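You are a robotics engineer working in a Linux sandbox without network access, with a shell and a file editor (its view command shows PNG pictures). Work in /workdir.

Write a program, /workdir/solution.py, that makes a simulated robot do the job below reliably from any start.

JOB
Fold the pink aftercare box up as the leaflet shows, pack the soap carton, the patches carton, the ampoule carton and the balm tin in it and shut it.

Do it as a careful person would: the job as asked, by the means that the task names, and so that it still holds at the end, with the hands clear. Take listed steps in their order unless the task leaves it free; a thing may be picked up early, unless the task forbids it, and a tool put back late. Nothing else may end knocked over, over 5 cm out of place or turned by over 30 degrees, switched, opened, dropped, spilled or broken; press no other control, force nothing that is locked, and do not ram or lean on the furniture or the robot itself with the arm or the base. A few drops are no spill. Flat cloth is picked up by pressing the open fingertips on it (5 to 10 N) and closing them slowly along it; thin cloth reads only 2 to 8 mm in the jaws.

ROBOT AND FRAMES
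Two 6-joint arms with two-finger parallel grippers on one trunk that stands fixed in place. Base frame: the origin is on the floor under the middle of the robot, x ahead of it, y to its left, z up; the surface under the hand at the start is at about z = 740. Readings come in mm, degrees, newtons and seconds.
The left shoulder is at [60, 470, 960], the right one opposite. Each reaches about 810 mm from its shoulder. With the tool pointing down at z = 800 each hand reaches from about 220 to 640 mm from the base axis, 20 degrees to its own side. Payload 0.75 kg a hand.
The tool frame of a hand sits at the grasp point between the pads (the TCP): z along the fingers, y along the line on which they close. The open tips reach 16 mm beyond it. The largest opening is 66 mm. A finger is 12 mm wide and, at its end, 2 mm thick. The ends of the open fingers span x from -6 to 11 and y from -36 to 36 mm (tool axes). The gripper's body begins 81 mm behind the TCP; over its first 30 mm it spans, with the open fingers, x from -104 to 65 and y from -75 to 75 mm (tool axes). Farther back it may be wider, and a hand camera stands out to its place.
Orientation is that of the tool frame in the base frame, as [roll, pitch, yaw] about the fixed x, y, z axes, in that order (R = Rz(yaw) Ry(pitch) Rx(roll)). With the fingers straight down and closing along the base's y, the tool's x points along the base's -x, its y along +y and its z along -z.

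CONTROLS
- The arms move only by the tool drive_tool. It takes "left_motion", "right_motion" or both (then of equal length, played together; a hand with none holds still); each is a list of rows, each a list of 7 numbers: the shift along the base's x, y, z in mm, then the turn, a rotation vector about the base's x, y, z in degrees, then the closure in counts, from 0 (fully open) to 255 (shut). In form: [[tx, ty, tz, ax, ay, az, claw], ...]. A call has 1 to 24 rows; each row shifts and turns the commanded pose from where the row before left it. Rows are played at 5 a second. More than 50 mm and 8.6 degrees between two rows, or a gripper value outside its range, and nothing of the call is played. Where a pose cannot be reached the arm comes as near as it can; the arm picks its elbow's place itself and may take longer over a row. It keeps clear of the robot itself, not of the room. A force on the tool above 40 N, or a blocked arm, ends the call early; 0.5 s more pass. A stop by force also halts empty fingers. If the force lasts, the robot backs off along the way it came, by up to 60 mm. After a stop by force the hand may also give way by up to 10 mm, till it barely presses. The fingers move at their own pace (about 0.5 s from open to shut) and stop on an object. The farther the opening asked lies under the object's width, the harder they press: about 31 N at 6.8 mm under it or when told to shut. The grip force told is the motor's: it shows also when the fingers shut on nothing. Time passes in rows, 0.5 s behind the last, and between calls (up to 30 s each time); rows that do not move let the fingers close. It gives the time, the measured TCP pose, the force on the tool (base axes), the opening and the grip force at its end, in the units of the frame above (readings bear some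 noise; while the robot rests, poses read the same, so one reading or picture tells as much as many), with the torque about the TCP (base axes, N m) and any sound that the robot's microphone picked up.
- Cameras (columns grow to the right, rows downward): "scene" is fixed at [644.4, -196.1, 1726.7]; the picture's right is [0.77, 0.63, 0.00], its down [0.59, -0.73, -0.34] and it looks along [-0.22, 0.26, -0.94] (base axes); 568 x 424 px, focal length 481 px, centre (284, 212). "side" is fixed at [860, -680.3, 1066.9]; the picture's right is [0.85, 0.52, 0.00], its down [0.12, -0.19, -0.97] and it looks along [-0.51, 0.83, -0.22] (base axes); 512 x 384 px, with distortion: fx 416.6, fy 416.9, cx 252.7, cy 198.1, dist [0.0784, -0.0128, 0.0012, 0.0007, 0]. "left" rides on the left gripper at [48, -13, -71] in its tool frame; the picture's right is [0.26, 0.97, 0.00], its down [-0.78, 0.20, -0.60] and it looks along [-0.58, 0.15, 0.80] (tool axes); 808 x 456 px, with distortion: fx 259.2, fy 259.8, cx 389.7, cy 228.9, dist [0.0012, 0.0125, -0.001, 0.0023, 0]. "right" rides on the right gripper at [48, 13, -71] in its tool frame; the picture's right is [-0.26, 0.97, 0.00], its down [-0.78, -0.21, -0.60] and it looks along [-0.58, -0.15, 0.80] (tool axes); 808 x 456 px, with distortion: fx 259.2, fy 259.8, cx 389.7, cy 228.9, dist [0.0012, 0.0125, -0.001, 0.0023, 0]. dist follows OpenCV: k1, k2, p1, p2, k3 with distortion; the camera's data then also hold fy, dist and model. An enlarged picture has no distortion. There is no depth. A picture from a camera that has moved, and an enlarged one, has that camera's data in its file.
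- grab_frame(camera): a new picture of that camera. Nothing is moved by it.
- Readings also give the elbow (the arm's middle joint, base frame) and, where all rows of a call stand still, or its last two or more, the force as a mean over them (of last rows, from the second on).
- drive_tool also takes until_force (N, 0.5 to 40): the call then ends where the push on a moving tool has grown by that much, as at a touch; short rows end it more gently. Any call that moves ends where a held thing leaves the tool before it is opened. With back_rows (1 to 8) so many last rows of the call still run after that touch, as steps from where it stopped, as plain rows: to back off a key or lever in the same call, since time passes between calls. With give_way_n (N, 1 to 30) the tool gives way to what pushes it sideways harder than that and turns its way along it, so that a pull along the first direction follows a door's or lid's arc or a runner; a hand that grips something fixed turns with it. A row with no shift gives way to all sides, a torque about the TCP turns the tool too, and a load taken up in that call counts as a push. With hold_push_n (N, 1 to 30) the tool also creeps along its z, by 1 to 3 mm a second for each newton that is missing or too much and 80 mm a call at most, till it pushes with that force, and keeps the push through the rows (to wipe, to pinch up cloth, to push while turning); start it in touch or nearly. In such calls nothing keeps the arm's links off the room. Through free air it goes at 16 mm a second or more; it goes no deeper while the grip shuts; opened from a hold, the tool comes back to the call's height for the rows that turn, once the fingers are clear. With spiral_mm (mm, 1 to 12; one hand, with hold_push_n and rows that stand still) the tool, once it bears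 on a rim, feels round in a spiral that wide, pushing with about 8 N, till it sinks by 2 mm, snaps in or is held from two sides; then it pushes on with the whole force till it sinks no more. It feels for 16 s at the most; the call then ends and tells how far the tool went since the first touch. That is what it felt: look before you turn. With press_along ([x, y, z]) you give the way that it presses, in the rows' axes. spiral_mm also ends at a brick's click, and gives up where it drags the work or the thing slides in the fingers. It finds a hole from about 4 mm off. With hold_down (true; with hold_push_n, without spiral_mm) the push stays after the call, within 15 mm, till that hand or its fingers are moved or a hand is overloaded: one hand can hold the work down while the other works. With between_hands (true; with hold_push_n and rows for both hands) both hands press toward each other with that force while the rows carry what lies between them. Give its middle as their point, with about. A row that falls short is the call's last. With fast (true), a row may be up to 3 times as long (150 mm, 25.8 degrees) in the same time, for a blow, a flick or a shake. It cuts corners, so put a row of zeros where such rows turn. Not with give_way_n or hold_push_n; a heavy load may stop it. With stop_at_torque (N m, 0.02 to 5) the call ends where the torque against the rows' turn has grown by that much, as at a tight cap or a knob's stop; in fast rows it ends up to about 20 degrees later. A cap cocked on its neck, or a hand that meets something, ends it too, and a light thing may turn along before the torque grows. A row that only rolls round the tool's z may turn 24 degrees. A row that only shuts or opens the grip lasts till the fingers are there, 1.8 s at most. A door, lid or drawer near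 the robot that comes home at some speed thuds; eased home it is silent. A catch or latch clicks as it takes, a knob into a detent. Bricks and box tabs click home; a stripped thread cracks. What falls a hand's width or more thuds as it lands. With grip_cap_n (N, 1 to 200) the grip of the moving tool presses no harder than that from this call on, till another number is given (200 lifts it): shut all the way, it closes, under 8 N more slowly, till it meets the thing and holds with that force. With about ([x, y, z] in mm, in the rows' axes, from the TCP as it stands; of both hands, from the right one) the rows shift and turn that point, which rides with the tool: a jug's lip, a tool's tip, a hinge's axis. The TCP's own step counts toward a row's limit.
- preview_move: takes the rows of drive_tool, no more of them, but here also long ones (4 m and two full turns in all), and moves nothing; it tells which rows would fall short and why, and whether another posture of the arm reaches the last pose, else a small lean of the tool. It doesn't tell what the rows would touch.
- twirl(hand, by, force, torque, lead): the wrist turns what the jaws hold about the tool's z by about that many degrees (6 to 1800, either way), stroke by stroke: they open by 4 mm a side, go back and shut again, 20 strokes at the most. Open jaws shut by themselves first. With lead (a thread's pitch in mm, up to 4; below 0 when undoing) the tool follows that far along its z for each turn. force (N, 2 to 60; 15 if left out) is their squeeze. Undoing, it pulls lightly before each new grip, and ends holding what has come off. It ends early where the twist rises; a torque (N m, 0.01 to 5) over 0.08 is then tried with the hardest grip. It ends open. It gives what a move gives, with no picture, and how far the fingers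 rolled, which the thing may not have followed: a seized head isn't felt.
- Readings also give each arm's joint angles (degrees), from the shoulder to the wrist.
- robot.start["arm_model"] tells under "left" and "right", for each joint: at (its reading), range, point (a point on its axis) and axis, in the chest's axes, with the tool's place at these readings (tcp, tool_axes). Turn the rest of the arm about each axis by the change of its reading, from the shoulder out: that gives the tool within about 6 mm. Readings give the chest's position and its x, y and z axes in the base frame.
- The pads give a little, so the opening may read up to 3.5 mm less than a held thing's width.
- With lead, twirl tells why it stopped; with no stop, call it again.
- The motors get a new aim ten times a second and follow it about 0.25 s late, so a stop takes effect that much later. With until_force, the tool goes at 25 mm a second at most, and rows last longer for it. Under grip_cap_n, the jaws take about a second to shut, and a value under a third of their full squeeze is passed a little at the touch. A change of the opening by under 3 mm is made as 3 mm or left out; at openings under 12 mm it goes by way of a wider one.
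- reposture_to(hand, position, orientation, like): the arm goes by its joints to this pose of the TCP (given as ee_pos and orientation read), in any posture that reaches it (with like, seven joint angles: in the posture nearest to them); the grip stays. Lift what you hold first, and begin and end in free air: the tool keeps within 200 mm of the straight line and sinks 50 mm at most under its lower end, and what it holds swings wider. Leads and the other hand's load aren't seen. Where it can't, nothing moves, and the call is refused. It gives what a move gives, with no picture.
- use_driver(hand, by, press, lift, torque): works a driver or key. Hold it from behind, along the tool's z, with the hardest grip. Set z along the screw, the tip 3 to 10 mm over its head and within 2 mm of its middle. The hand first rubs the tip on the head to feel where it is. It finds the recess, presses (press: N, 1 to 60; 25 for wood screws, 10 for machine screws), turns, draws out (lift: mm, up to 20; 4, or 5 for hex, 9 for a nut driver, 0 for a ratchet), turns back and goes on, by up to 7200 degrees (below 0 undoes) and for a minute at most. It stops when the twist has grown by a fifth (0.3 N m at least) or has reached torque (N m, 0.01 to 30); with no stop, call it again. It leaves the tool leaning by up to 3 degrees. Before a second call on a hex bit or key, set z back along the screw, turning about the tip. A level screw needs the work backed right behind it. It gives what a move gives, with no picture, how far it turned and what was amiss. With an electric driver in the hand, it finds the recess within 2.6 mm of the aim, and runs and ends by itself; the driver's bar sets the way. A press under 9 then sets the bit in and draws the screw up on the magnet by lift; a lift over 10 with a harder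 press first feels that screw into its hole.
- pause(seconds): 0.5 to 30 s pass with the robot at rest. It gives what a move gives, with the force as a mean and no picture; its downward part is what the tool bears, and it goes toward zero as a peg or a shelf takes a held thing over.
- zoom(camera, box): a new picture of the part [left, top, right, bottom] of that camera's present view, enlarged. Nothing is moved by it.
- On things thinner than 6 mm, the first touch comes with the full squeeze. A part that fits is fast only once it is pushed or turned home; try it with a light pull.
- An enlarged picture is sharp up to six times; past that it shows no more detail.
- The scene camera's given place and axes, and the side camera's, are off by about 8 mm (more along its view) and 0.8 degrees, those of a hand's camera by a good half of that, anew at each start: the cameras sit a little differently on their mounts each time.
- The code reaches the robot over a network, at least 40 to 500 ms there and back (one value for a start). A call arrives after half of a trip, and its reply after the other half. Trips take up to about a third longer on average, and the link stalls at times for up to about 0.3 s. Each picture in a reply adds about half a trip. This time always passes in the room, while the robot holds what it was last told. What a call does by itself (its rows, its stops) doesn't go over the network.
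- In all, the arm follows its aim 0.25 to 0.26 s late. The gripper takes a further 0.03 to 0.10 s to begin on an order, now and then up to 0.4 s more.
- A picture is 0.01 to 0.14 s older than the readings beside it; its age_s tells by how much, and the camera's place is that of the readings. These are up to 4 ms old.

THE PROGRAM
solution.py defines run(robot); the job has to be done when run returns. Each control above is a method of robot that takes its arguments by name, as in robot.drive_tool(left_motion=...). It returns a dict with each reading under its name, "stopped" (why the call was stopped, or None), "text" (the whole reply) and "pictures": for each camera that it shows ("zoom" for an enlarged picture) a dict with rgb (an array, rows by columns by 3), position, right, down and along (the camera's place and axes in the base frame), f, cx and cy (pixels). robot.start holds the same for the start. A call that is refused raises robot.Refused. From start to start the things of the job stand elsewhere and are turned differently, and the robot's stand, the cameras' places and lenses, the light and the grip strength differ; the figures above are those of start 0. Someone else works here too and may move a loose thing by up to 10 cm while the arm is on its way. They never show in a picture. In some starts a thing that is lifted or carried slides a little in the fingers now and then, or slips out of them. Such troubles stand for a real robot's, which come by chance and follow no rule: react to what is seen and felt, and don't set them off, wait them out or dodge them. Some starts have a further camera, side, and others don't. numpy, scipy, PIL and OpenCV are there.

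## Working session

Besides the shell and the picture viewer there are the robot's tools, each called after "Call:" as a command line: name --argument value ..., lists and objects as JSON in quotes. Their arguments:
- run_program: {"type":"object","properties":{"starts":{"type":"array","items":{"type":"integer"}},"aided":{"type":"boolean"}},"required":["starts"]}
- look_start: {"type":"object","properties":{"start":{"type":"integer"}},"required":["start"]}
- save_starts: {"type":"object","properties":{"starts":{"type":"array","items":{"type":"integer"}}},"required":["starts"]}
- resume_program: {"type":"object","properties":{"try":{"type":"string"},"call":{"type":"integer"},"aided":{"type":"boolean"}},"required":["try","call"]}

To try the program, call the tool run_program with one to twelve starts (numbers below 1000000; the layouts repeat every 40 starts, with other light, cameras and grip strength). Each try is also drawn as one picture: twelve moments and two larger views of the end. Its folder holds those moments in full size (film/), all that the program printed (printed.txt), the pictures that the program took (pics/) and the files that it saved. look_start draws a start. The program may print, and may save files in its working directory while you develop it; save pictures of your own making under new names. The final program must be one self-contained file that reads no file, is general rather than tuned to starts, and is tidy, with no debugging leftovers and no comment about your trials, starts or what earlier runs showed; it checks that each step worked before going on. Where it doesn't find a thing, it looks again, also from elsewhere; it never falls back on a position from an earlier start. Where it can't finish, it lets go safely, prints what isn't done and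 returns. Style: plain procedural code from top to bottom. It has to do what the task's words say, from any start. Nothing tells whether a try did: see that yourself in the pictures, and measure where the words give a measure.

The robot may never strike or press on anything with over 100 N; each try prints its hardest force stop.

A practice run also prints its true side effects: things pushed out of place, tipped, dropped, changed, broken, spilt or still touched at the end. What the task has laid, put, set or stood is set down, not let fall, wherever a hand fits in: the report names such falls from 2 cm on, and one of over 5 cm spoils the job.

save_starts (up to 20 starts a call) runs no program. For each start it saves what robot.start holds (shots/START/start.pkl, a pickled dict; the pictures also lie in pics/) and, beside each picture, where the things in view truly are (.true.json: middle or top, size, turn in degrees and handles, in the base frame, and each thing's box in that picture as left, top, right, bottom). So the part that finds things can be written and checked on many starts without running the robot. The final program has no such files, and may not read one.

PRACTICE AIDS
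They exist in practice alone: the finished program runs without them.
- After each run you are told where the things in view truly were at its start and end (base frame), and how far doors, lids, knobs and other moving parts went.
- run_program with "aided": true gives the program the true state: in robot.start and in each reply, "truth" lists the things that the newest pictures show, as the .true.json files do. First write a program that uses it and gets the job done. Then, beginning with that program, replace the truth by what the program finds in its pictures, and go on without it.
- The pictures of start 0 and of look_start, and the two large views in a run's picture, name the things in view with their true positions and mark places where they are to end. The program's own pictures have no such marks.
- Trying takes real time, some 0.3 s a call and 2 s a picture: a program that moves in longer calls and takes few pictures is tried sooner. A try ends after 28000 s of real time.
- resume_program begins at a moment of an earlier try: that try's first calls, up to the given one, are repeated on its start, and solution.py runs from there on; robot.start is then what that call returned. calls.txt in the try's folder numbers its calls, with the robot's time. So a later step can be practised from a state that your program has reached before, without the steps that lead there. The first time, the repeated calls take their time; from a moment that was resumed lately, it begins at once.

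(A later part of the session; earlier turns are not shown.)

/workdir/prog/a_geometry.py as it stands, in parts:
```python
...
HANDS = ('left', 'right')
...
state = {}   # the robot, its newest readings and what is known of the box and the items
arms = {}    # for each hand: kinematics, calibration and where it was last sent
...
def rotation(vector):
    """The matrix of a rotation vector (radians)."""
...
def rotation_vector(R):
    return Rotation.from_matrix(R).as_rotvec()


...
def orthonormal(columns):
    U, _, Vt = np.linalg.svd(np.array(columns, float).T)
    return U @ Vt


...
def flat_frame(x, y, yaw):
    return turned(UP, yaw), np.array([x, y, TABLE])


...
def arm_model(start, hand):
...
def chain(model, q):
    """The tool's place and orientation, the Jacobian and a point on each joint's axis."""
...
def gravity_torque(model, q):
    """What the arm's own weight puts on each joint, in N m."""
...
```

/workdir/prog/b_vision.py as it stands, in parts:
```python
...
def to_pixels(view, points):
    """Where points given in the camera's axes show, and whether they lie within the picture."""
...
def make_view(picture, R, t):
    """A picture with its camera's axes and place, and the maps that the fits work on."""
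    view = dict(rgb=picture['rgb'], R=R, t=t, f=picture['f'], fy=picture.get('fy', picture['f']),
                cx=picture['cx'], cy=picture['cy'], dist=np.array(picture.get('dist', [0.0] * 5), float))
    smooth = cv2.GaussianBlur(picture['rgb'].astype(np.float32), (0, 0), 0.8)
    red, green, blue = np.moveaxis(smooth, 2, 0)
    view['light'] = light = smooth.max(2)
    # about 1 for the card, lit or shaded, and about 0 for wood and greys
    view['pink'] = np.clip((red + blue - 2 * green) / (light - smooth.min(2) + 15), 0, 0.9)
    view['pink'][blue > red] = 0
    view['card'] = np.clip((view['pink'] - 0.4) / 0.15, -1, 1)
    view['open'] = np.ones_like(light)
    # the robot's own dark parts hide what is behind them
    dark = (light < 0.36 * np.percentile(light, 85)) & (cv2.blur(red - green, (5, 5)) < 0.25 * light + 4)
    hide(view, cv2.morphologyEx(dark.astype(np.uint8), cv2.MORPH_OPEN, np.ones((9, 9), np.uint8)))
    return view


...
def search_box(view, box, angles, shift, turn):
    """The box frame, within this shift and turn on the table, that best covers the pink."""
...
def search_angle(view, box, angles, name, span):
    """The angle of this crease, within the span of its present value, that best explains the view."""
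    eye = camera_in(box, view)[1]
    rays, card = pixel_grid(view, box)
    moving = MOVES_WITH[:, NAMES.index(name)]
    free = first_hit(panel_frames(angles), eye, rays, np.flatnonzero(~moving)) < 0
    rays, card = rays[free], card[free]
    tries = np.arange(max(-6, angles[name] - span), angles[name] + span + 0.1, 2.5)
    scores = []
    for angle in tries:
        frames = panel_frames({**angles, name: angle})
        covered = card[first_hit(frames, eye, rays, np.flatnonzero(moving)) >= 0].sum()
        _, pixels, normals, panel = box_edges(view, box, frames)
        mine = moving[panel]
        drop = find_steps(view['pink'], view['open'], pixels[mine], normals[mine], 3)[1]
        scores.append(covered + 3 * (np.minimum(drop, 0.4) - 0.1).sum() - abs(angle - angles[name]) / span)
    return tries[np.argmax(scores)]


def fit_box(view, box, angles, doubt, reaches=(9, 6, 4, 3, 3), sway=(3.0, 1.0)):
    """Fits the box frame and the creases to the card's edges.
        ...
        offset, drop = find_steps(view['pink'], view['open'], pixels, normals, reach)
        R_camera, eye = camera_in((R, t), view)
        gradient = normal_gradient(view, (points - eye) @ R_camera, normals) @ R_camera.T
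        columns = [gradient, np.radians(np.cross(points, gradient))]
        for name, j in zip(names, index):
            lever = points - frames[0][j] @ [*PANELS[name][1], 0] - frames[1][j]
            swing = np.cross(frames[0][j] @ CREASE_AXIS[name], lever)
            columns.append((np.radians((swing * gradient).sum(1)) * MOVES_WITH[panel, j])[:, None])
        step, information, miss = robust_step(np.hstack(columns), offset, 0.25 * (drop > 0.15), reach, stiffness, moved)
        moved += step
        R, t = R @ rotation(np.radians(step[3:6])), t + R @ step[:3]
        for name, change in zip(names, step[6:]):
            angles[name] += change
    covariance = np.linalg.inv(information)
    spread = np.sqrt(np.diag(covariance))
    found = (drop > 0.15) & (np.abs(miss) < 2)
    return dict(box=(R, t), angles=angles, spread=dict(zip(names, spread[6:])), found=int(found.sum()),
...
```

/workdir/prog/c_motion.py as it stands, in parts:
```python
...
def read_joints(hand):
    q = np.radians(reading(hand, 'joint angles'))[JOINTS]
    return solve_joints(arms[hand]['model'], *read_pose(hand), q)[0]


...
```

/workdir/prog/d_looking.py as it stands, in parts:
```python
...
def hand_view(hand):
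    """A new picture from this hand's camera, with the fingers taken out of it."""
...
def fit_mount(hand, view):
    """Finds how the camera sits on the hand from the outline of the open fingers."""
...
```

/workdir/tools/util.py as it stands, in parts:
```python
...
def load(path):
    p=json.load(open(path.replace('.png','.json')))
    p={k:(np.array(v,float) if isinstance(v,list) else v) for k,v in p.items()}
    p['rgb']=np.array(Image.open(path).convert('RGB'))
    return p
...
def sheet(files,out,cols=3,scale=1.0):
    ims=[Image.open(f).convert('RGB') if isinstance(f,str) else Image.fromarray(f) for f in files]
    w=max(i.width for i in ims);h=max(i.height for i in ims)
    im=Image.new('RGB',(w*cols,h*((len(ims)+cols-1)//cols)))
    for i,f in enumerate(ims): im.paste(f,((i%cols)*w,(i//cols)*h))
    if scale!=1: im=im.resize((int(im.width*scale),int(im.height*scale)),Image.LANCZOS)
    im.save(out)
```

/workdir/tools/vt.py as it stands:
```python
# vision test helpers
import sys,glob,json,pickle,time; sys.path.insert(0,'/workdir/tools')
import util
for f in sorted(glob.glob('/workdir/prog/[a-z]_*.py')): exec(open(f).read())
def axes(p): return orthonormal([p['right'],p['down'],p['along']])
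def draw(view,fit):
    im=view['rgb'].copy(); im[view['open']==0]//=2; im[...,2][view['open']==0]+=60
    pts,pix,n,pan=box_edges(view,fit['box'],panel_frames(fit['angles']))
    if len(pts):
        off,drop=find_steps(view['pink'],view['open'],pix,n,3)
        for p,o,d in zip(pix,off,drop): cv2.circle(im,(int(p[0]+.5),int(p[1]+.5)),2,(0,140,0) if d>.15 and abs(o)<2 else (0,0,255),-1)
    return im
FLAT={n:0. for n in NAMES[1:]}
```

Call:
run_program --starts '[5,1,2,3,6]' --aided true

```text
start 5: the program ran to its end; ended at 327 s after 199 calls; force stops 0; side effects: none; picture: runs/054_start5/film.png
truly, at the start (base frame, mm): pink aftercare box middle [338.0, 89.0, 741.0], turned -21.0 degrees; soap carton middle [477.0, -87.0, 758.0], turned -48.0 degrees; pink aftercare box inside top [339.0, 91.0, 743.0], turned -21.0 degrees; patches carton middle [626.0, -88.0, 757.0], turned -48.0 degrees; ampoule carton middle [559.0, -13.0, 757.0], turned -48.0 degrees; balm tin middle [544.0, -161.0, 757.0], turned -48.0 degrees; pink aftercare box back wall middle [371.0, 176.0, 741.0], turned to -0.0 degrees (shut 90.0, open 0.0); pink aftercare box front wall middle [306.0, 3.0, 741.0], turned to -0.0 degrees (shut 90.0, open 0.0); pink aftercare box left side middle [233.0, 129.0, 741.0], turned to -0.0 degrees (shut 90.0, open 0.0); pink aftercare box right side middle [443.0, 50.0, 741.0], turned to -0.0 degrees (shut 90.0, open 0.0); pink aftercare box left back ear middle [266.0, 215.0, 741.0], turned to 0.0 degrees (shut 90.0, open 0.0); pink aftercare box wall top middle [295.0, -24.0, 741.0], turned to -0.0 degrees (shut 90.0, open 0.0); pink aftercare box right back ear middle [475.0, 136.0, 741.0], turned to 0.0 degrees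 (shut 90.0, open 0.0); pink aftercare box left front ear middle [201.0, 42.0, 741.0], turned to -0.0 degrees (shut 90.0, open 0.0); pink aftercare box right front ear middle [410.0, -37.0, 741.0], turned to -0.0 degrees (shut 90.0, open 0.0); pink aftercare box inner wall middle [285.0, -51.0, 741.0], turned to -0.0 degrees (shut 90.0, open 0.0)
truly, at the end (base frame, mm): pink aftercare box middle [338.0, 89.0, 741.0], turned -21.0 degrees; soap carton middle [477.0, -87.0, 758.0], turned -48.0 degrees; pink aftercare box inside top [339.0, 91.0, 743.0], turned -21.0 degrees; patches carton middle [626.0, -88.0, 757.0], turned -48.0 degrees; ampoule carton middle [559.0, -13.0, 757.0], turned -48.0 degrees; balm tin middle [544.0, -161.0, 757.0], turned -48.0 degrees; pink aftercare box left lid wing middle [308.0, 296.0, 741.0], turned to 0.0 degrees (shut 90.0, open 0.0); pink aftercare box lid middle [402.0, 257.0, 741.0], turned to -0.0 degrees (shut 90.0, open 0.0); pink aftercare box left back ear middle [266.0, 215.0, 741.0], turned to 0.0 degrees (shut 90.0, open 0.0); pink aftercare box back wall middle [371.0, 176.0, 741.0], turned to -0.0 degrees (shut 90.0, open 0.0); pink aftercare box lid flap middle [431.0, 334.0, 741.0], turned to 0.0 degrees (shut 90.0, open 0.0); pink aftercare box right lid wing middle [497.0, 224.0, 741.0], turned to 0.0 degrees (shut 90.0, open 0.0); pink aftercare box left side middle [233.0, 129.0, 741.0], turned to -0.0 degrees (shut 90.0, open 0.0); pink aftercare box right back ear middle [475.0, 136.0, 741.0], turned to 0.0 degrees (shut 90.0, open 0.0); pink aftercare box inner wall middle [285.0, -51.0, 741.0], turned to -0.0 degrees (shut 90.0, open 0.0); pink aftercare box right front ear middle [410.0, -37.0, 741.0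], turned to -0.0 degrees (shut 90.0, open 0.0)
truly, parts that move: pink aftercare box back wall turns from 90 (shut) to 0 (open) degrees: -0 at the start, -0 to -0 on the way, -0 at the end; pink aftercare box front wall turns from 90 (shut) to 0 (open) degrees: -0 at the start, -0 to -0 on the way, -0 at the end; pink aftercare box left side turns from 90 (shut) to 0 (open) degrees: -0 at the start, -0 to -0 on the way, -0 at the end; pink aftercare box right side turns from 90 (shut) to 0 (open) degrees: -0 at the start, -0 to -0 on the way, -0 at the end; pink aftercare box left back ear turns from 90 (shut) to 0 (open) degrees: 0 at the start, 0 to 0 on the way, 0 at the end; pink aftercare box wall top turns from 90 (shut) to 0 (open) degrees: -0 at the start, -0 to -0 on the way, -0 at the end; pink aftercare box right back ear turns from 90 (shut) to 0 (open) degrees: 0 at the start, 0 to 0 on the way, 0 at the end; pink aftercare box left front ear turns from 90 (shut) to 0 (open) degrees: -0 at the start, -0 to -0 on the way, -0 at the end
60

start 1: the program ran to its end; ended at 391 s after 196 calls; force stops 0; side effects: none; picture: runs/054_start1/film.png
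truly, at the start (base frame, mm): pink aftercare box middle [326.0, 136.0, 741.0], turned -58.0 degrees; soap carton middle [455.0, -70.0, 758.0], turned -49.0 degrees; pink aftercare box inside top [327.0, 136.0, 743.0], turned -58.0 degrees; patches carton middle [603.0, -73.0, 757.0], turned -49.0 degrees; ampoule carton middle [537.0, 2.0, 757.0], turned -49.0 degrees; balm tin middle [521.0, -146.0, 757.0], turned -49.0 degrees; pink aftercare box back wall middle [404.0, 185.0, 741.0], turned to -0.0 degrees (shut 90.0, open 0.0); pink aftercare box left back ear middle [343.0, 279.0, 741.0], turned to 0.0 degrees (shut 90.0, open 0.0); pink aftercare box left side middle [266.0, 230.0, 741.0], turned to -0.0 degrees (shut 90.0, open 0.0); pink aftercare box lid middle [477.0, 231.0, 741.0], turned to -0.0 degrees (shut 90.0, open 0.0); pink aftercare box left lid wing middle [426.0, 318.0, 741.0], turned to 0.0 degrees (shut 90.0, open 0.0); pink aftercare box right back ear middle [463.0, 90.0, 741.0], turned to 0.0 degrees (shut 90.0, open 0.0); pink aftercare box right side middle [386.0, 41.0, 741.0], turned to -0.0 degrees (shut 90.0, open 0.0); pink aftercare box front wall middle [248.0, 86.0, 741.0], turned to -0.0 degrees (shut 90.0, open 0.0); pink aftercare box right front ear middle [308.0, -9.0, 741.0], turned to -0.0 degrees (shut 90.0, open 0.0); pink aftercare box right lid wing middle [534.0, 148.0, 741.0], turned to 0.0 degrees (shut 90.0, open 0.0)
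truly, at the end (base frame, mm): pink aftercare box middle [326.0, 136.0, 741.0], turned -58.0 degrees; soap carton middle [455.0, -70.0, 758.0], turned -49.0 degrees; pink aftercare box inside top [327.0, 136.0, 743.0], turned -58.0 degrees; patches carton middle [603.0, -73.0, 757.0], turned -49.0 degrees; ampoule carton middle [537.0, 2.0, 757.0], turned -49.0 degrees; balm tin middle [521.0, -146.0, 757.0], turned -49.0 degrees; pink aftercare box left back ear middle [343.0, 279.0, 741.0], turned to 0.0 degrees (shut 90.0, open 0.0); pink aftercare box left side middle [266.0, 230.0, 741.0], turned to -0.0 degrees (shut 90.0, open 0.0); pink aftercare box left lid wing middle [426.0, 318.0, 741.0], turned to 0.0 degrees (shut 90.0, open 0.0); pink aftercare box back wall middle [404.0, 185.0, 741.0], turned to -0.0 degrees (shut 90.0, open 0.0); pink aftercare box lid middle [477.0, 231.0, 741.0], turned to -0.0 degrees (shut 90.0, open 0.0); pink aftercare box left front ear middle [188.0, 181.0, 741.0], turned to -0.0 degrees (shut 90.0, open 0.0); pink aftercare box front wall middle [248.0, 86.0, 741.0], turned to -0.0 degrees (shut 90.0, open 0.0); pink aftercare box lid flap middle [547.0, 276.0, 741.0], turned to 0.0 degrees (shut 90.0, open 0.0); pink aftercare box right back ear middle [463.0, 90.0, 741.0], turned to 0.0 degrees (shut 90.0, open 0.0); pink aftercare box wall top middle [223.0, 71.0, 741.0], turned to -0.0 degrees (shut 90.0, open 0.0)
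truly, parts that move: pink aftercare box back wall turns from 90 (shut) to 0 (open) degrees: -0 at the start, -0 to -0 on the way, -0 at the end; pink aftercare box left back ear turns from 90 (shut) to 0 (open) degrees: 0 at the start, 0 to 0 on the way, 0 at the end; pink aftercare box left side turns from 90 (shut) to 0 (open) degrees: -0 at the start, -0 to -0 on the way, -0 at the end; pink aftercare box lid turns from 90 (shut) to 0 (open) degrees: -0 at the start, -0 to -0 on the way, -0 at the end; pink aftercare box left lid wing turns from 90 (shut) to 0 (open) degrees: 0 at the start, 0 to 0 on the way, 0 at the end; pink aftercare box right back ear turns from 90 (shut) to 0 (open) degrees: 0 at the start, 0 to 0 on the way, 0 at the end; pink aftercare box right side turns from 90 (shut) to 0 (open) degrees: -0 at the start, -0 to -0 on the way, -0 at the end; pink aftercare box front wall turns from 90 (shut) to 0 (open) degrees: -0 at the start, -0 to -0 on the way, -0 at the end
60

start 2: the program ran to its end; ended at 311 s after 193 calls; force stops 0; side effects: none; picture: runs/054_start2/film.png
truly, at the start (base frame, mm): pink aftercare box middle [293.0, 150.0, 741.0], turned -52.0 degrees; soap carton middle [469.0, -81.0, 758.0], turned -44.0 degrees; pink aftercare box inside top [294.0, 151.0, 743.0], turned -52.0 degrees; patches carton middle [617.0, -72.0, 757.0], turned -44.0 degrees; ampoule carton middle [546.0, -3.0, 757.0], turned -44.0 degrees; balm tin middle [541.0, -151.0, 757.0], turned -44.0 degrees; pink aftercare box right front ear middle [290.0, 5.0, 741.0], turned to -0.0 degrees (shut 90.0, open 0.0); pink aftercare box back wall middle [365.0, 207.0, 741.0], turned to -0.0 degrees (shut 90.0, open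 0.0); pink aftercare box right side middle [362.0, 62.0, 741.0], turned to -0.0 degrees (shut 90.0, open 0.0); pink aftercare box front wall middle [220.0, 93.0, 741.0], turned to -0.0 degrees (shut 90.0, open 0.0); pink aftercare box right back ear middle [434.0, 119.0, 741.0], turned to 0.0 degrees (shut 90.0, open 0.0); pink aftercare box left side middle [223.0, 238.0, 741.0], turned to -0.0 degrees (shut 90.0, open 0.0); pink aftercare box wall top middle [198.0, 75.0, 741.0], turned to -0.0 degrees (shut 90.0, open 0.0); pink aftercare box left back ear middle [295.0, 295.0, 741.0], turned to 0.0 degrees (shut 90.0, open 0.0); aftercare board middle [543.0, -77.0, 744.0], turned -44.0 degrees; pink aftercare box lid middle [433.0, 261.0, 741.0], turned to -0.0 degrees (shut 90.0, open 0.0)
truly, at the end (base frame, mm): pink aftercare box middle [293.0, 150.0, 741.0], turned -52.0 degrees; soap carton middle [469.0, -81.0, 758.0], turned -44.0 degrees; pink aftercare box inside top [294.0, 151.0, 743.0], turned -52.0 degrees; patches carton middle [617.0, -72.0, 757.0], turned -44.0 degrees; ampoule carton middle [546.0, -3.0, 757.0], turned -44.0 degrees; balm tin middle [541.0, -151.0, 757.0], turned -44.0 degrees; pink aftercare box left back ear middle [295.0, 295.0, 741.0], turned to 0.0 degrees (shut 90.0, open 0.0); pink aftercare box left lid wing middle [373.0, 342.0, 741.0], turned to 0.0 degrees (shut 90.0, open 0.0); pink aftercare box back wall middle [365.0, 207.0, 741.0], turned to -0.0 degrees (shut 90.0, open 0.0); pink aftercare box lid middle [433.0, 261.0, 741.0], turned to -0.0 degrees (shut 90.0, open 0.0); pink aftercare box left side middle [223.0, 238.0, 741.0], turned to -0.0 degrees (shut 90.0, open 0.0); pink aftercare box lid flap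 middle [498.0, 313.0, 741.0], turned to 0.0 degrees (shut 90.0, open 0.0); pink aftercare box right back ear middle [434.0, 119.0, 741.0], turned to 0.0 degrees (shut 90.0, open 0.0); pink aftercare box right lid wing middle [498.0, 184.0, 741.0], turned to 0.0 degrees (shut 90.0, open 0.0); pink aftercare box left front ear middle [151.0, 180.0, 741.0], turned to -0.0 degrees (shut 90.0, open 0.0); pink aftercare box front wall middle [220.0, 93.0, 741.0], turned to -0.0 degrees (shut 90.0, open 0.0)
truly, parts that move: pink aftercare box right front ear turns from 90 (shut) to 0 (open) degrees: -0 at the start, -0 to -0 on the way, -0 at the end; pink aftercare box back wall turns from 90 (shut) to 0 (open) degrees: -0 at the start, -0 to -0 on the way, -0 at the end; pink aftercare box right side turns from 90 (shut) to 0 (open) degrees: -0 at the start, -0 to -0 on the way, -0 at the end; pink aftercare box front wall turns from 90 (shut) to 0 (open) degrees: -0 at the start, -0 to -0 on the way, -0 at the end; pink aftercare box right back ear turns from 90 (shut) to 0 (open) degrees: 0 at the start, 0 to 0 on the way, 0 at the end; pink aftercare box left side turns from 90 (shut) to 0 (open) degrees: -0 at the start, -0 to -0 on the way, -0 at the end; pink aftercare box wall top turns from 90 (shut) to 0 (open) degrees: -0 at the start, -0 to -0 on the way, -0 at the end; pink aftercare box left back ear turns from 90 (shut) to 0 (open) degrees: 0 at the start, 0 to 0 on the way, 0 at the end
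60

start 3: the program ran to its end; ended at 346 s after 196 calls; force stops 0; side effects: none; picture: runs/054_start3/film.png
truly, at the start (base frame, mm): pink aftercare box middle [300.0, 139.0, 741.0], turned -65.0 degrees; soap carton middle [444.0, -77.0, 758.0], turned -57.0 degrees; pink aftercare box inside top [301.0, 140.0, 743.0], turned -65.0 degrees; patches carton middle [591.0, -102.0, 757.0], turned -57.0 degrees; ampoule carton middle [537.0, -18.0, 757.0], turned -57.0 degrees; balm tin middle [498.0, -161.0, 757.0], turned -57.0 degrees; pink aftercare box back wall middle [384.0, 178.0, 741.0], turned to -0.0 degrees (shut 90.0, open 0.0); pink aftercare box right side middle [346.0, 37.0, 741.0], turned to -0.0 degrees (shut 90.0, open 0.0); pink aftercare box right back ear middle [430.0, 76.0, 741.0], turned to 0.0 degrees (shut 90.0, open 0.0); pink aftercare box front wall middle [216.0, 101.0, 741.0], turned to -0.0 degrees (shut 90.0, open 0.0); pink aftercare box right front ear middle [262.0, -1.0, 741.0], turned to -0.0 degrees (shut 90.0, open 0.0); pink aftercare box wall top middle [189.0, 89.0, 741.0], turned to -0.0 degrees (shut 90.0, open 0.0); pink aftercare box left side middle [253.0, 241.0, 741.0], turned to -0.0 degrees (shut 90.0, open 0.0); pink aftercare box lid middle [463.0, 214.0, 741.0], turned to -0.0 degrees (shut 90.0, open 0.0); pink aftercare box left back ear middle [336.0, 279.0, 741.0], turned to 0.0 degrees (shut 90.0, open 0.0); pink aftercare box right lid wing middle [507.0, 123.0, 741.0], turned to 0.0 degrees (shut 90.0, open 0.0)
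truly, at the end (base frame, mm): pink aftercare box middle [300.0, 139.0, 741.0], turned -65.0 degrees; soap carton middle [444.0, -77.0, 758.0], turned -57.0 degrees; pink aftercare box inside top [301.0, 140.0, 743.0], turned -65.0 degrees; patches carton middle [591.0, -102.0, 757.0], turned -57.0 degrees; ampoule carton middle [537.0, -18.0, 757.0], turned -57.0 degrees; balm tin middle [498.0, -161.0, 757.0], turned -57.0 degrees; pink aftercare box left back ear middle [336.0, 279.0, 741.0], turned to 0.0 degrees (shut 90.0, open 0.0); pink aftercare box left side middle [253.0, 241.0, 741.0], turned to -0.0 degrees (shut 90.0, open 0.0); pink aftercare box left lid wing middle [423.0, 307.0, 741.0], turned to 0.0 degrees (shut 90.0, open 0.0); pink aftercare box back wall middle [384.0, 178.0, 741.0], turned to -0.0 degrees (shut 90.0, open 0.0); pink aftercare box lid middle [463.0, 214.0, 741.0], turned to -0.0 degrees (shut 90.0, open 0.0); pink aftercare box left front ear middle [169.0, 203.0, 741.0], turned to -0.0 degrees (shut 90.0, open 0.0); pink aftercare box lid flap middle [538.0, 248.0, 741.0], turned to 0.0 degrees (shut 90.0, open 0.0); pink aftercare box front wall middle [216.0, 101.0, 741.0], turned to -0.0 degrees (shut 90.0, open 0.0); pink aftercare box right back ear middle [430.0, 76.0, 741.0], turned to 0.0 degrees (shut 90.0, open 0.0); pink aftercare box right lid wing middle [507.0, 123.0, 741.0], turned to 0.0 degrees (shut 90.0, open 0.0)
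truly, parts that move: pink aftercare box back wall turns from 90 (shut) to 0 (open) degrees: -0 at the start, -0 to -0 on the way, -0 at the end; pink aftercare box right side turns from 90 (shut) to 0 (open) degrees: -0 at the start, -0 to -0 on the way, -0 at the end; pink aftercare box right back ear turns from 90 (shut) to 0 (open) degrees: 0 at the start, 0 to 0 on the way, 0 at the end; pink aftercare box front wall turns from 90 (shut) to 0 (open) degrees: -0 at the start, -0 to -0 on the way, -0 at the end; pink aftercare box right front ear turns from 90 (shut) to 0 (open) degrees: -0 at the start, -0 to -0 on the way, -0 at the end; pink aftercare box wall top turns from 90 (shut) to 0 (open) degrees: -0 at the start, -0 to -0 on the way, -0 at the end; pink aftercare box left side turns from 90 (shut) to 0 (open) degrees: -0 at the start, -0 to -0 on the way, -0 at the end; pink aftercare box lid turns from 90 (shut) to 0 (open) degrees: -0 at the start, -0 to -0 on the way, -0 at the end
60

start 6: the program ran to its end; ended at 325 s after 197 calls; force stops 0; side effects: none; picture: runs/054_start6/film.png
truly, at the start (base frame, mm): pink aftercare box middle [324.0, 99.0, 741.0], turned -21.0 degrees; soap carton middle [466.0, -103.0, 758.0], turned -33.0 degrees; pink aftercare box inside top [325.0, 100.0, 743.0], turned -21.0 degrees; patches carton middle [610.0, -66.0, 757.0], turned -33.0 degrees; ampoule carton middle [526.0, -11.0, 757.0], turned -33.0 degrees; balm tin middle [549.0, -158.0, 757.0], turned -33.0 degrees; pink aftercare box back wall middle [357.0, 185.0, 741.0], turned to -0.0 degrees (shut 90.0, open 0.0); pink aftercare box left side middle [219.0, 139.0, 741.0], turned to -0.0 degrees (shut 90.0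, open 0.0); pink aftercare box right side middle [429.0, 58.0, 741.0], turned to -0.0 degrees (shut 90.0, open 0.0); pink aftercare box left back ear middle [252.0, 224.0, 741.0], turned to 0.0 degrees (shut 90.0, open 0.0); pink aftercare box front wall middle [291.0, 12.0, 741.0], turned to -0.0 degrees (shut 90.0, open 0.0); pink aftercare box right back ear middle [461.0, 144.0, 741.0], turned to 0.0 degrees (shut 90.0, open 0.0); pink aftercare box lid middle [388.0, 266.0, 741.0], turned to -0.0 degrees (shut 90.0, open 0.0); pink aftercare box right front ear middle [395.0, -28.0, 741.0], turned to -0.0 degrees (shut 90.0, open 0.0); pink aftercare box wall top middle [280.0, -14.0, 741.0], turned to -0.0 degrees (shut 90.0, open 0.0); pink aftercare box left front ear middle [186.0, 53.0, 741.0], turned to -0.0 degrees (shut 90.0, open 0.0)
truly, at the end (base frame, mm): pink aftercare box middle [324.0, 99.0, 741.0], turned -21.0 degrees; soap carton middle [466.0, -103.0, 758.0], turned -33.0 degrees; pink aftercare box inside top [325.0, 100.0, 743.0], turned -21.0 degrees; patches carton middle [610.0, -66.0, 757.0], turned -33.0 degrees; ampoule carton middle [526.0, -11.0, 757.0], turned -33.0 degrees; balm tin middle [549.0, -158.0, 757.0], turned -33.0 degrees; pink aftercare box left lid wing middle [295.0, 305.0, 741.0], turned to 0.0 degrees (shut 90.0, open 0.0); pink aftercare box lid middle [388.0, 266.0, 741.0], turned to -0.0 degrees (shut 90.0, open 0.0); pink aftercare box left back ear middle [252.0, 224.0, 741.0], turned to 0.0 degrees (shut 90.0, open 0.0); pink aftercare box back wall middle [357.0, 185.0, 741.0], turned to -0.0 degrees (shut 90.0, open 0.0); pink aftercare box lid flap middle [418.0, 343.0, 741.0], turned to 0.0 degrees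 (shut 90.0, open 0.0); pink aftercare box right lid wing middle [484.0, 232.0, 741.0], turned to 0.0 degrees (shut 90.0, open 0.0); pink aftercare box left side middle [219.0, 139.0, 741.0], turned to -0.0 degrees (shut 90.0, open 0.0); pink aftercare box right back ear middle [461.0, 144.0, 741.0], turned to 0.0 degrees (shut 90.0, open 0.0); pink aftercare box right side middle [429.0, 58.0, 741.0], turned to -0.0 degrees (shut 90.0, open 0.0); pink aftercare box inner wall middle [270.0, -41.0, 741.0], turned to -0.0 degrees (shut 90.0, open 0.0)
truly, parts that move: pink aftercare box back wall turns from 90 (shut) to 0 (open) degrees: -0 at the start, -0 to -0 on the way, -0 at the end; pink aftercare box left side turns from 90 (shut) to 0 (open) degrees: -0 at the start, -0 to -0 on the way, -0 at the end; pink aftercare box right side turns from 90 (shut) to 0 (open) degrees: -0 at the start, -0 to -0 on the way, -0 at the end; pink aftercare box left back ear turns from 90 (shut) to 0 (open) degrees: 0 at the start, 0 to 0 on the way, 0 at the end; pink aftercare box front wall turns from 90 (shut) to 0 (open) degrees: -0 at the start, -0 to -0 on the way, -0 at the end; pink aftercare box right back ear turns from 90 (shut) to 0 (open) degrees: 0 at the start, 0 to 0 on the way, 0 at the end; pink aftercare box lid turns from 90 (shut) to 0 (open) degrees: -0 at the start, -0 to -0 on the way, -0 at the end; pink aftercare box right front ear turns from 90 (shut) to 0 (open) degrees: -0 at the start, -0 to -0 on the way, -0 at the end
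60
```

```bash
cd /workdir && cat > /tmp/t4.py <<'EOF'
exec(open('/workdir/tools/vt.py').read())
D={}
for s in (5,1,2,3,6):
    am,out=pickle.load(open(f'/workdir/runs/054_start{s}/cal.pkl','rb')); rows=[]
    T=[t for o in out for t in o['truth'] if t['name']=='pink aftercare box'][0]; B=flat_frame(*T['centre'][:2],T['yaw'])
    for h in HANDS:
        O=[o for o in out if o['hand']==h]; side=1 if h=='left' else -1
        arms[h]=dict(model=arm_model({'arm_model':am},h),offset=np.zeros(6),nudge=np.zeros(6),mount=(orthonormal([(0.256 * side, 0.9667, 0), (-0.7757, 0.2053 * side, -0.5968),(-0.5769, 0.1527 * side, 0.8024)]), np.array([48, -12.4 * side, -71.0])))
        class Rb:
            def grab_frame(s,camera): return {'pictures':{camera:o['pic']}}
        state['robot']=Rb(); m0=arms[h]['mount']; ms=[]
        for o in O[:8]:
            arms[h]['mount']=m0; state['readings']=o['r']
            if fit_mount(h,hand_view(h)): ms.append(np.r_[arms[h]['mount'][1]-m0[1],np.degrees(rotation_vector(arms[h]['mount'][0]@m0[0].T))])
        m=np.median(ms,0); print(s,h,len(ms),m.round(2),np.std(ms,0).round(2)); arms[h]['mount']=(rotation(np.radians(m[3:]))@m0[0],m0[1]+m[:3])
        for o in O:
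            state['readings']=o['r']; v=hand_view(h); b=search_box(v,B,FLAT,24,8); r=fit_box(v,b,FLAT,{},(25,20,14,9,6,4,3,3),(15,5))
            q=read_joints(h); state['readings']=o['r0']
            rows.append(dict(h=h,q=q,q0=read_joints(h),fit=r,arm=o['arm'],model=arms[h]['model'],B=B,force=o['r'][h+'_wrist_force'],mount=arms[h]['mount']))
    D[s]=rows; print('share',np.sort([r['fit']['share'] for r in rows])[:6].round(2),'sure',np.sort([r['fit']['sure'] for r in rows])[-3:].round(2))
print(list(o['r'])); print(o['r']['text'])
pickle.dump(D,open('/workdir/exp/caldata.pkl','wb'))
EOF
python3 /tmp/t4.py
cat > /tmp/t5.py <<'EOF'
exec(open('/workdir/tools/vt.py').read()); np.set_printoptions(suppress=True,linewidth=170)
D=pickle.load(open('/workdir/exp/caldata.pkl','rb'))
for s,rows in D.items():
    for h in HANDS:
        R=[r for r in rows if r['h']==h]; g=np.array([gravity_torque(r['model'],r['q']) for r in R]); way=np.array([r['arm']['way'] for r in R])
        e=np.degrees([r['q']-r['arm']['command'] for r in R]); co=[];rm=[]
        for j in range(6):
            A=np.c_[g[:,j],-way[:,j],-way[:,j]*abs(g[:,j])] if j in(1,2) else np.c_[g[:,j],-way[:,j]]; c=np.linalg.solve(A.T@A+1e-3*np.eye(A.shape[1]),A.T@e[:,j]); co.append(c.round(2).tolist()); rm.append(np.std(e[:,j]-A@c))
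        pe=np.array([chain(r['model'],r['q'])[0]-r['arm']['aim'][0] for r in R])
        print(s,h[0],co,np.round(rm,2),'pos',np.sqrt((pe**2).mean(0)).round(1),'creep',np.degrees(np.abs([r['q']-r['q0'] for r in R]).max()).round(2))
print(g.mean(0),g.std(0))
EOF
python3 /tmp/t5.py
```

```text
5 left 6 [ 1.3  -0.97 -5.29  0.19 -0.03 -0.27] [0.01 0.02 0.02 0.01 0.01 0.01]
5 right 6 [ 1.33 -0.41  0.15  0.14  0.02 -0.29] [0.02 0.06 0.03 0.02 0.02 0.03]
share [0.75 0.88 0.88 0.88 0.89 0.9 ] sure [2.53 2.69 4.18]
1 left 8 [ 2.83 -0.38 -4.06 -0.12 -0.04  0.03] [0.02 0.04 0.04 0.02 0.01 0.02]
1 right 7 [-4.31 -0.25  0.98 -0.05  0.01  0.13] [0.04 0.04 0.04 0.01 0.03 0.04]
share [0.81 0.82 0.82 0.85 0.86 0.87] sure [1.79 2.73 2.9 ]
2 left 7 [-4.71 -2.79  1.07 -0.27  0.1  -0.  ] [0.02 0.04 0.02 0.02 0.02 0.02]
2 right 4 [-2.07  1.31  2.08 -0.02 -0.05 -0.09] [0.04 0.08 0.02 0.01 0.02 0.05]
share [0.39 0.69 0.69 0.75 0.76 0.77] sure [2.5  2.8  2.91]
3 left 7 [ 1.3  -6.74 -8.45 -0.13  0.11  0.18] [0.02 0.04 0.05 0.02 0.01 0.01]
3 right 7 [-2.14  4.26 -4.29 -0.13 -0.04 -0.19] [0.01 0.06 0.02 0.03 0.01 0.02]
share [0.35 0.76 0.82 0.84 0.85 0.88] sure [4.12 5.67 6.08]
6 left 8 [ 0.16  2.55  2.   -0.03  0.05 -0.2 ] [0.02 0.05 0.01 0.03 0.01 0.01]
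6 right 5 [-0.07 -4.56  4.31 -0.13 -0.04  0.4 ] [0.03 0.02 0.07 0.02 0.02 0.01]
share [0.08 0.14 0.16 0.18 0.22 0.28] sure [5.08 5.32 7.1 ]
['stopped', 'text', 'clock', 'left_ee_pos', 'left_orientation', 'left_wrist_force', 'left_mean force', 'left_ft_torque', 'left_gripper_width', 'left_grip_force', 'left_joint angles', 'left_elbow', 'right_ee_pos', 'right_orientation', 'right_wrist_force', 'right_mean force', 'right_ft_torque', 'right_gripper_width', 'right_grip_force', 'right_joint angles', 'right_elbow', 'chest position', 'chest axes', 'truth']
clock: 322.6
left_ee_pos: [330.0, 280.8, 1001.1]
left_orientation: [-179.8, 0.2, -179.8]
left_wrist_force: [5.0, -3.2, 0.7]
left_mean force: [4.74, -2.29, 0.66]
left_ft_torque: [0.0, 0.02, -0.07]
left_gripper_width: 65.9
left_grip_force: 0.0
left_joint angles: [35.0, -4.5, 0.0, 106.7, 0.0, 77.6, 35.1]
left_elbow: [89.0, 449.9, 1264.0]
right_ee_pos: [249.7, 8.8, 937.8]
right_orientation: [-159.1, 29.5, -155.2]
right_wrist_force: [0.5, -3.5, -2.5]
right_mean force: [0.04, -3.32, -2.7]
right_ft_torque: [0.05, 0.06, 0.09]
right_gripper_width: 65.9
right_grip_force: 0.0
right_joint angles: [81.4, 34.7, 0.0, 69.3, -35.9, 81.2, 69.4]
right_elbow: [93.0, -252.9, 1173.1]
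chest position: [-0.2, -0.0, 960.1]
chest axes: [[1.0, 0.0, 0.0], [0.0, 1.0, 0.0], [0.0, 0.0, 1.0]]
5 l [[0.0, 0.18], [0.12, -0.24, 0.12], [0.19, 0.46, 0.04], [1.32, 0.09], [0.65, 0.13], [-0.21, 0.42]] [0.11 0.18 0.34 0.16 0.23 0.22] pos [1.9 0.9 1.5] creep 0.47
5 r [[0.0, 0.2], [0.15, 0.12, 0.07], [0.11, -0.05, 0.11], [1.01, 0.14], [0.52, 0.1], [-3.17, 0.45]] [0.07 0.14 0.25 0.2  0.19 0.17] pos [0.8 1.  1.2] creep 0.5
1 l [[0.0, 0.23], [0.14, -0.01, 0.1], [0.1, 0.19, 0.06], [0.93, 0.07], [0.42, 0.13], [0.72, 0.34]] [0.18 0.24 0.28 0.17 0.18 0.28] pos [1.3 1.5 1.8] creep 0.56
1 r [[0.0, 0.21], [0.13, -0.4, 0.13], [0.24, 1.51, -0.24], [0.78, 0.08], [-0.52, 0.31], [-1.48, 0.2]] [0.1  0.25 0.51 0.21 0.37 0.24] pos [1.1 1.6 1.9] creep 0.28
2 l [[0.0, 0.24], [0.16, -0.18, 0.11], [0.08, 1.01, -0.13], [0.7, 0.12], [0.59, 0.04], [1.32, 0.37]] [0.18 0.19 0.28 0.12 0.21 0.22] pos [1.2 1.2 1.4] creep 0.37
2 r [[0.0, 0.22], [0.13, 1.26, -0.05], [0.19, 5.54, -1.21], [1.04, 0.07], [0.57, 0.05], [2.21, 0.36]] [0.12 0.25 0.43 0.13 0.32 0.16] pos [1.4 1.9 1.4] creep 0.66
3 l [[0.0, 0.36], [0.16, 0.07, 0.08], [0.08, 1.01, -0.14], [0.48, 0.15], [0.43, 0.05], [-1.26, 0.29]] [0.15 0.16 0.27 0.16 0.19 0.21] pos [1.1 1.2 1.2] creep 0.44
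3 r [[0.0, 0.21], [0.1, -0.19, 0.11], [0.31, -0.22, 0.22], [0.26, 0.12], [-0.77, 0.3], [-4.08, 0.24]] [0.1  0.23 0.46 0.24 0.34 0.29] pos [1.2 1.5 1.2] creep 1.15
6 l [[0.0, 0.25], [0.13, 0.15, 0.06], [0.15, 0.54, -0.05], [0.73, 0.14], [-0.16, 0.18], [-2.38, 0.17]] [0.16 0.17 0.27 0.13 0.26 0.23] pos [1.4 1.2 1.2] creep 0.7
6 r [[0.0, 0.26], [0.13, 0.24, 0.05], [0.16, -1.22, 0.41], [0.67, 0.06], [0.64, 0.07], [1.62, 0.39]] [0.12 0.19 0.28 0.12 0.22 0.18] pos [1.5 1.3 1.8] creep 0.54
[ 0.          8.60895015  4.17557624 -0.04600021  0.05769357  0.00700136] [0.         0.82773097 0.14105475 0.22288765 0.15420366 0.01525903]
```

```bash
cd /workdir && cat > /tmp/t6.py <<'EOF'
exec(open('/workdir/tools/vt.py').read())
D=pickle.load(open('/workdir/exp/caldata.pkl','rb')); ims=[]
for s,k in ((6,4),(2,1),(3,1)):
    am,out=pickle.load(open(f'/workdir/runs/054_start{s}/cal.pkl','rb'))
    for i in np.argsort([r['fit']['share'] for r in D[s]])[:k*2:2]:
        r=D[s][i]; p,R=chain(r['model'],r['q'])[:2]; v=make_view(out[i]['pic'],R@r['mount'][0],p+R@r['mount'][1]); ims+=[draw(v,r['fit']),np.dstack([(v['pink']*280).astype(np.uint8)]*3)]
        print(s,i,r['fit']['share'],v['rgb'][100,400],v['rgb'][200,400])
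util.sheet(ims,'/tmp/a.png',4,0.5)
EOF
python3 /tmp/t6.py
```

```text
6 57 0.07653061224489796 [234 162 153] [63 55 48]
6 35 0.16055045871559634 [255 184 175] [255 238 229]
6 45 0.2198952879581152 [64 58 52] [255 214 204]
6 36 0.2918454935622318 [255 188 179] [255 200 190]
2 21 0.39285714285714285 [50 52 50] [80 80 78]
3 25 0.3539325842696629 [70 69 68] [171 158 139]
```

View /tmp/a.png

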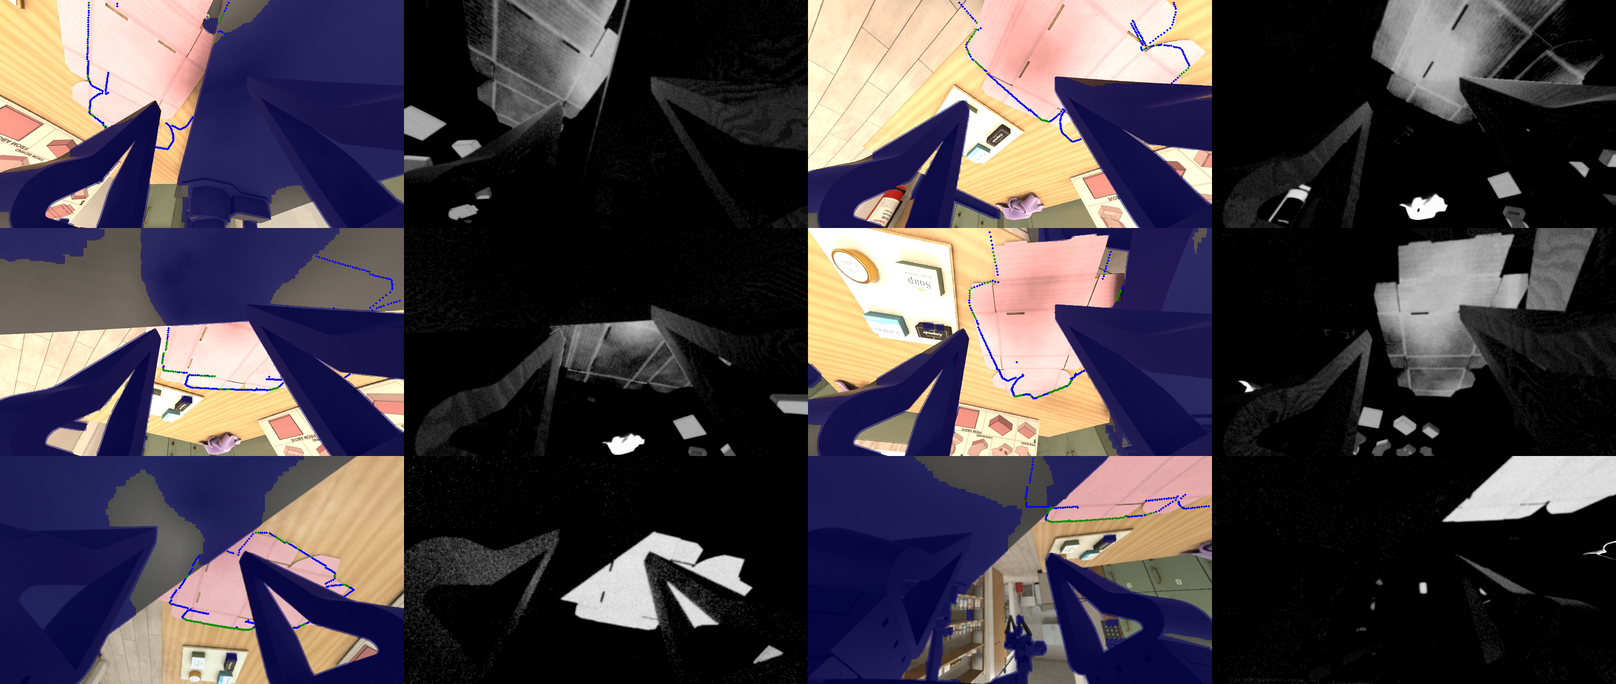

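```bash
cd /workdir && cat > /tmp/t7.py <<'EOF'
exec(open('/workdir/tools/vt.py').read()); np.set_printoptions(suppress=True,linewidth=170)
rows=[]
for s in range(40):
    T=[t for g in glob.glob(f'/workdir/shots/{s}/pics/*.true.json') for t in (lambda j:j if isinstance(j,list) else j['things'])(json.load(open(g))) if t['name']=='pink aftercare box'][0]; B=flat_frame(*T['centre'][:2],T['yaw'])
    for h in HANDS+('scene',):
        p=util.load(f'/workdir/shots/{s}/pics/000_{h}.png'); v=make_view(p,axes(p),p['position'])
        out=[]
        for P in (np.array([B[1]+B[0]@[x,y,2] for x in np.linspace(-70,70,15) for y in np.linspace(-120,200,30)]),np.array([[x,y,740] for x in np.linspace(580,750,15) for y in np.linspace(90,220,15)]+[[x,y,740] for x in np.linspace(330,420,15) for y in np.linspace(-150,-70,15)])):
            pix,ins=to_pixels(v,(P-v['t'])@v['R']); pix=pix[ins].astype(int); pix=pix[v['open'][pix[:,1],pix[:,0]]>0]; c=v['rgb'][pix[:,1],pix[:,0]]
            out+=list(np.median(c,0)) if len(c)>20 else [np.nan]*3
        rows.append([s,('left','right','scene').index(h)]+out)
A=np.array(rows); A=A[~np.isnan(A).any(1)]
def st(n,x): print(n,np.percentile(x,[0,5,25,50,75,95,100]).round(2))
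for k,n in ((2,'card'),(5,'wood')):
    r,g,b=A[:,k:k+3].T; st(n+' r',r); st(n+' g',g); st(n+' r/g',(r/g)[r<250]); st(n+' b/g',b/g); st(n+' pink',(r+b-2*g)/(r-np.minimum(b,g)+15))
print(A[np.argsort(-A[:,3])[:8]]); print(A[np.argsort(A[:,4]/A[:,3])[[0,1,2,-3,-2,-1]]]); st('ratio',A[:,7]/A[:,6]/(A[:,4]/A[:,3]))
EOF
python3 /tmp/t7.py
```

```text
card r [179.   210.5  232.5  246.   254.25 255.   255.  ]
card g [134.   152.   168.75 186.25 199.5  219.25 245.  ]
card r/g [1.18 1.23 1.31 1.36 1.39 1.44 1.48]
card b/g [0.91 0.93 0.96 0.97 1.   1.02 1.05]
card pink [-0.03  0.48  0.6   0.68  0.77  0.85  0.91]
wood r [150.   186.   205.   219.5  239.25 253.   254.  ]
wood g [124.   146.   160.   171.5  187.   203.75 220.  ]
wood r/g [1.19 1.21 1.25 1.27 1.3  1.33 1.37]
wood b/g [0.62 0.65 0.67 0.69 0.72 0.75 0.78]
wood pink [-0.28 -0.15 -0.09 -0.05 -0.02  0.04  0.09]
[[  6.    1.  255.  245.  234.  229.5 178.  119. ]
 [ 17.    1.  255.  231.  216.  254.  206.  139. ]
 [ 34.    1.  255.  230.  224.  239.  187.  132. ]
 [ 26.    1.  255.  229.  236.  214.  178.  131. ]
 [ 31.    1.  255.  228.  233.  240.5 197.5 147.5]
 [ 38.    1.  255.  220.  212.  229.  180.  123. ]
 [ 18.    1.  255.  219.  213.  205.  169.  118. ]
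 [ 31.    0.  255.  219.  218.  249.  199.  138. ]]
[[ 28.    1.  254.  183.  167.  214.  164.  106. ]
 [ 30.    2.  253.5 181.  166.  240.  178.  120. ]
 [ 11.    2.  226.  164.  151.  250.  198.  133. ]
 [ 12.    1.  247.  181.5 188.  197.  157.  115. ]
 [  1.    0.  251.  196.  205.  227.  186.  131. ]
 [ 37.    1.  241.  183.5 192.  193.  152.  118. ]]
ratio [0.66 0.67 0.69 0.71 0.73 0.74 0.77]
```

```bash
cd /workdir && python3 - <<'EOF'
s=open('prog/b_vision.py').read()
a=s.index("    # about 1 for the card"); b=s.index("    view['open'] = np.ones_like")
s=s[:a]+'''    # about 1 for the card, lit or shaded: bluer than wood and redder than grey, even where red is clipped
    redness = np.maximum((red + 8) / (green + 8), 1.05 + np.clip(np.minimum(red - 246, (252 - green) / 2) / 50, 0, 1))
    view['pink'] = np.clip(((blue + 8) / (green + 8) - 0.72) / 0.23, 0, 1) * np.clip((redness - 1.06) / 0.13, 0, 1)
    view['pink'][blue > red] = 0
    view['card'] = np.clip((view['pink'] - 0.5) / 0.2, -1, 1)
'''+s[b:]
s=s.replace("(drop > 0.15)","(drop > 0.25)").replace("(np.minimum(drop, 0.4) - 0.1)","(np.minimum(drop, 0.55) - 0.15)").replace("covered + 3 *","covered + 2 *")
open('prog/b_vision.py','w').write(s)
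EOF
python3 /tmp/t4.py | grep share; python3 /tmp/t6.py
```

```text
share [0.75 0.79 0.83 0.84 0.85 0.85] sure [2.6  2.69 4.03]
share [0.76 0.77 0.78 0.79 0.81 0.83] sure [2.02 3.17 3.61]
share [0.67 0.68 0.68 0.73 0.73 0.73] sure [2.54 2.9  3.06]
share [0.48 0.73 0.79 0.82 0.82 0.83] sure [3.98 5.56 6.05]
share [0.24 0.36 0.41 0.43 0.44 0.83] sure [2.27 3.52 3.85]
6 47 0.23972602739726026 [71 66 59] [61 55 49]
6 50 0.41013824884792627 [79 73 66] [252 218 209]
6 41 0.43506493506493504 [52 44 39] [223 192 160]
6 8 0.8303886925795053 [81 75 68] [183 146 108]
2 21 0.6654676258992805 [50 52 50] [80 80 78]
3 25 0.47692307692307695 [70 69 68] [171 158 139]
```

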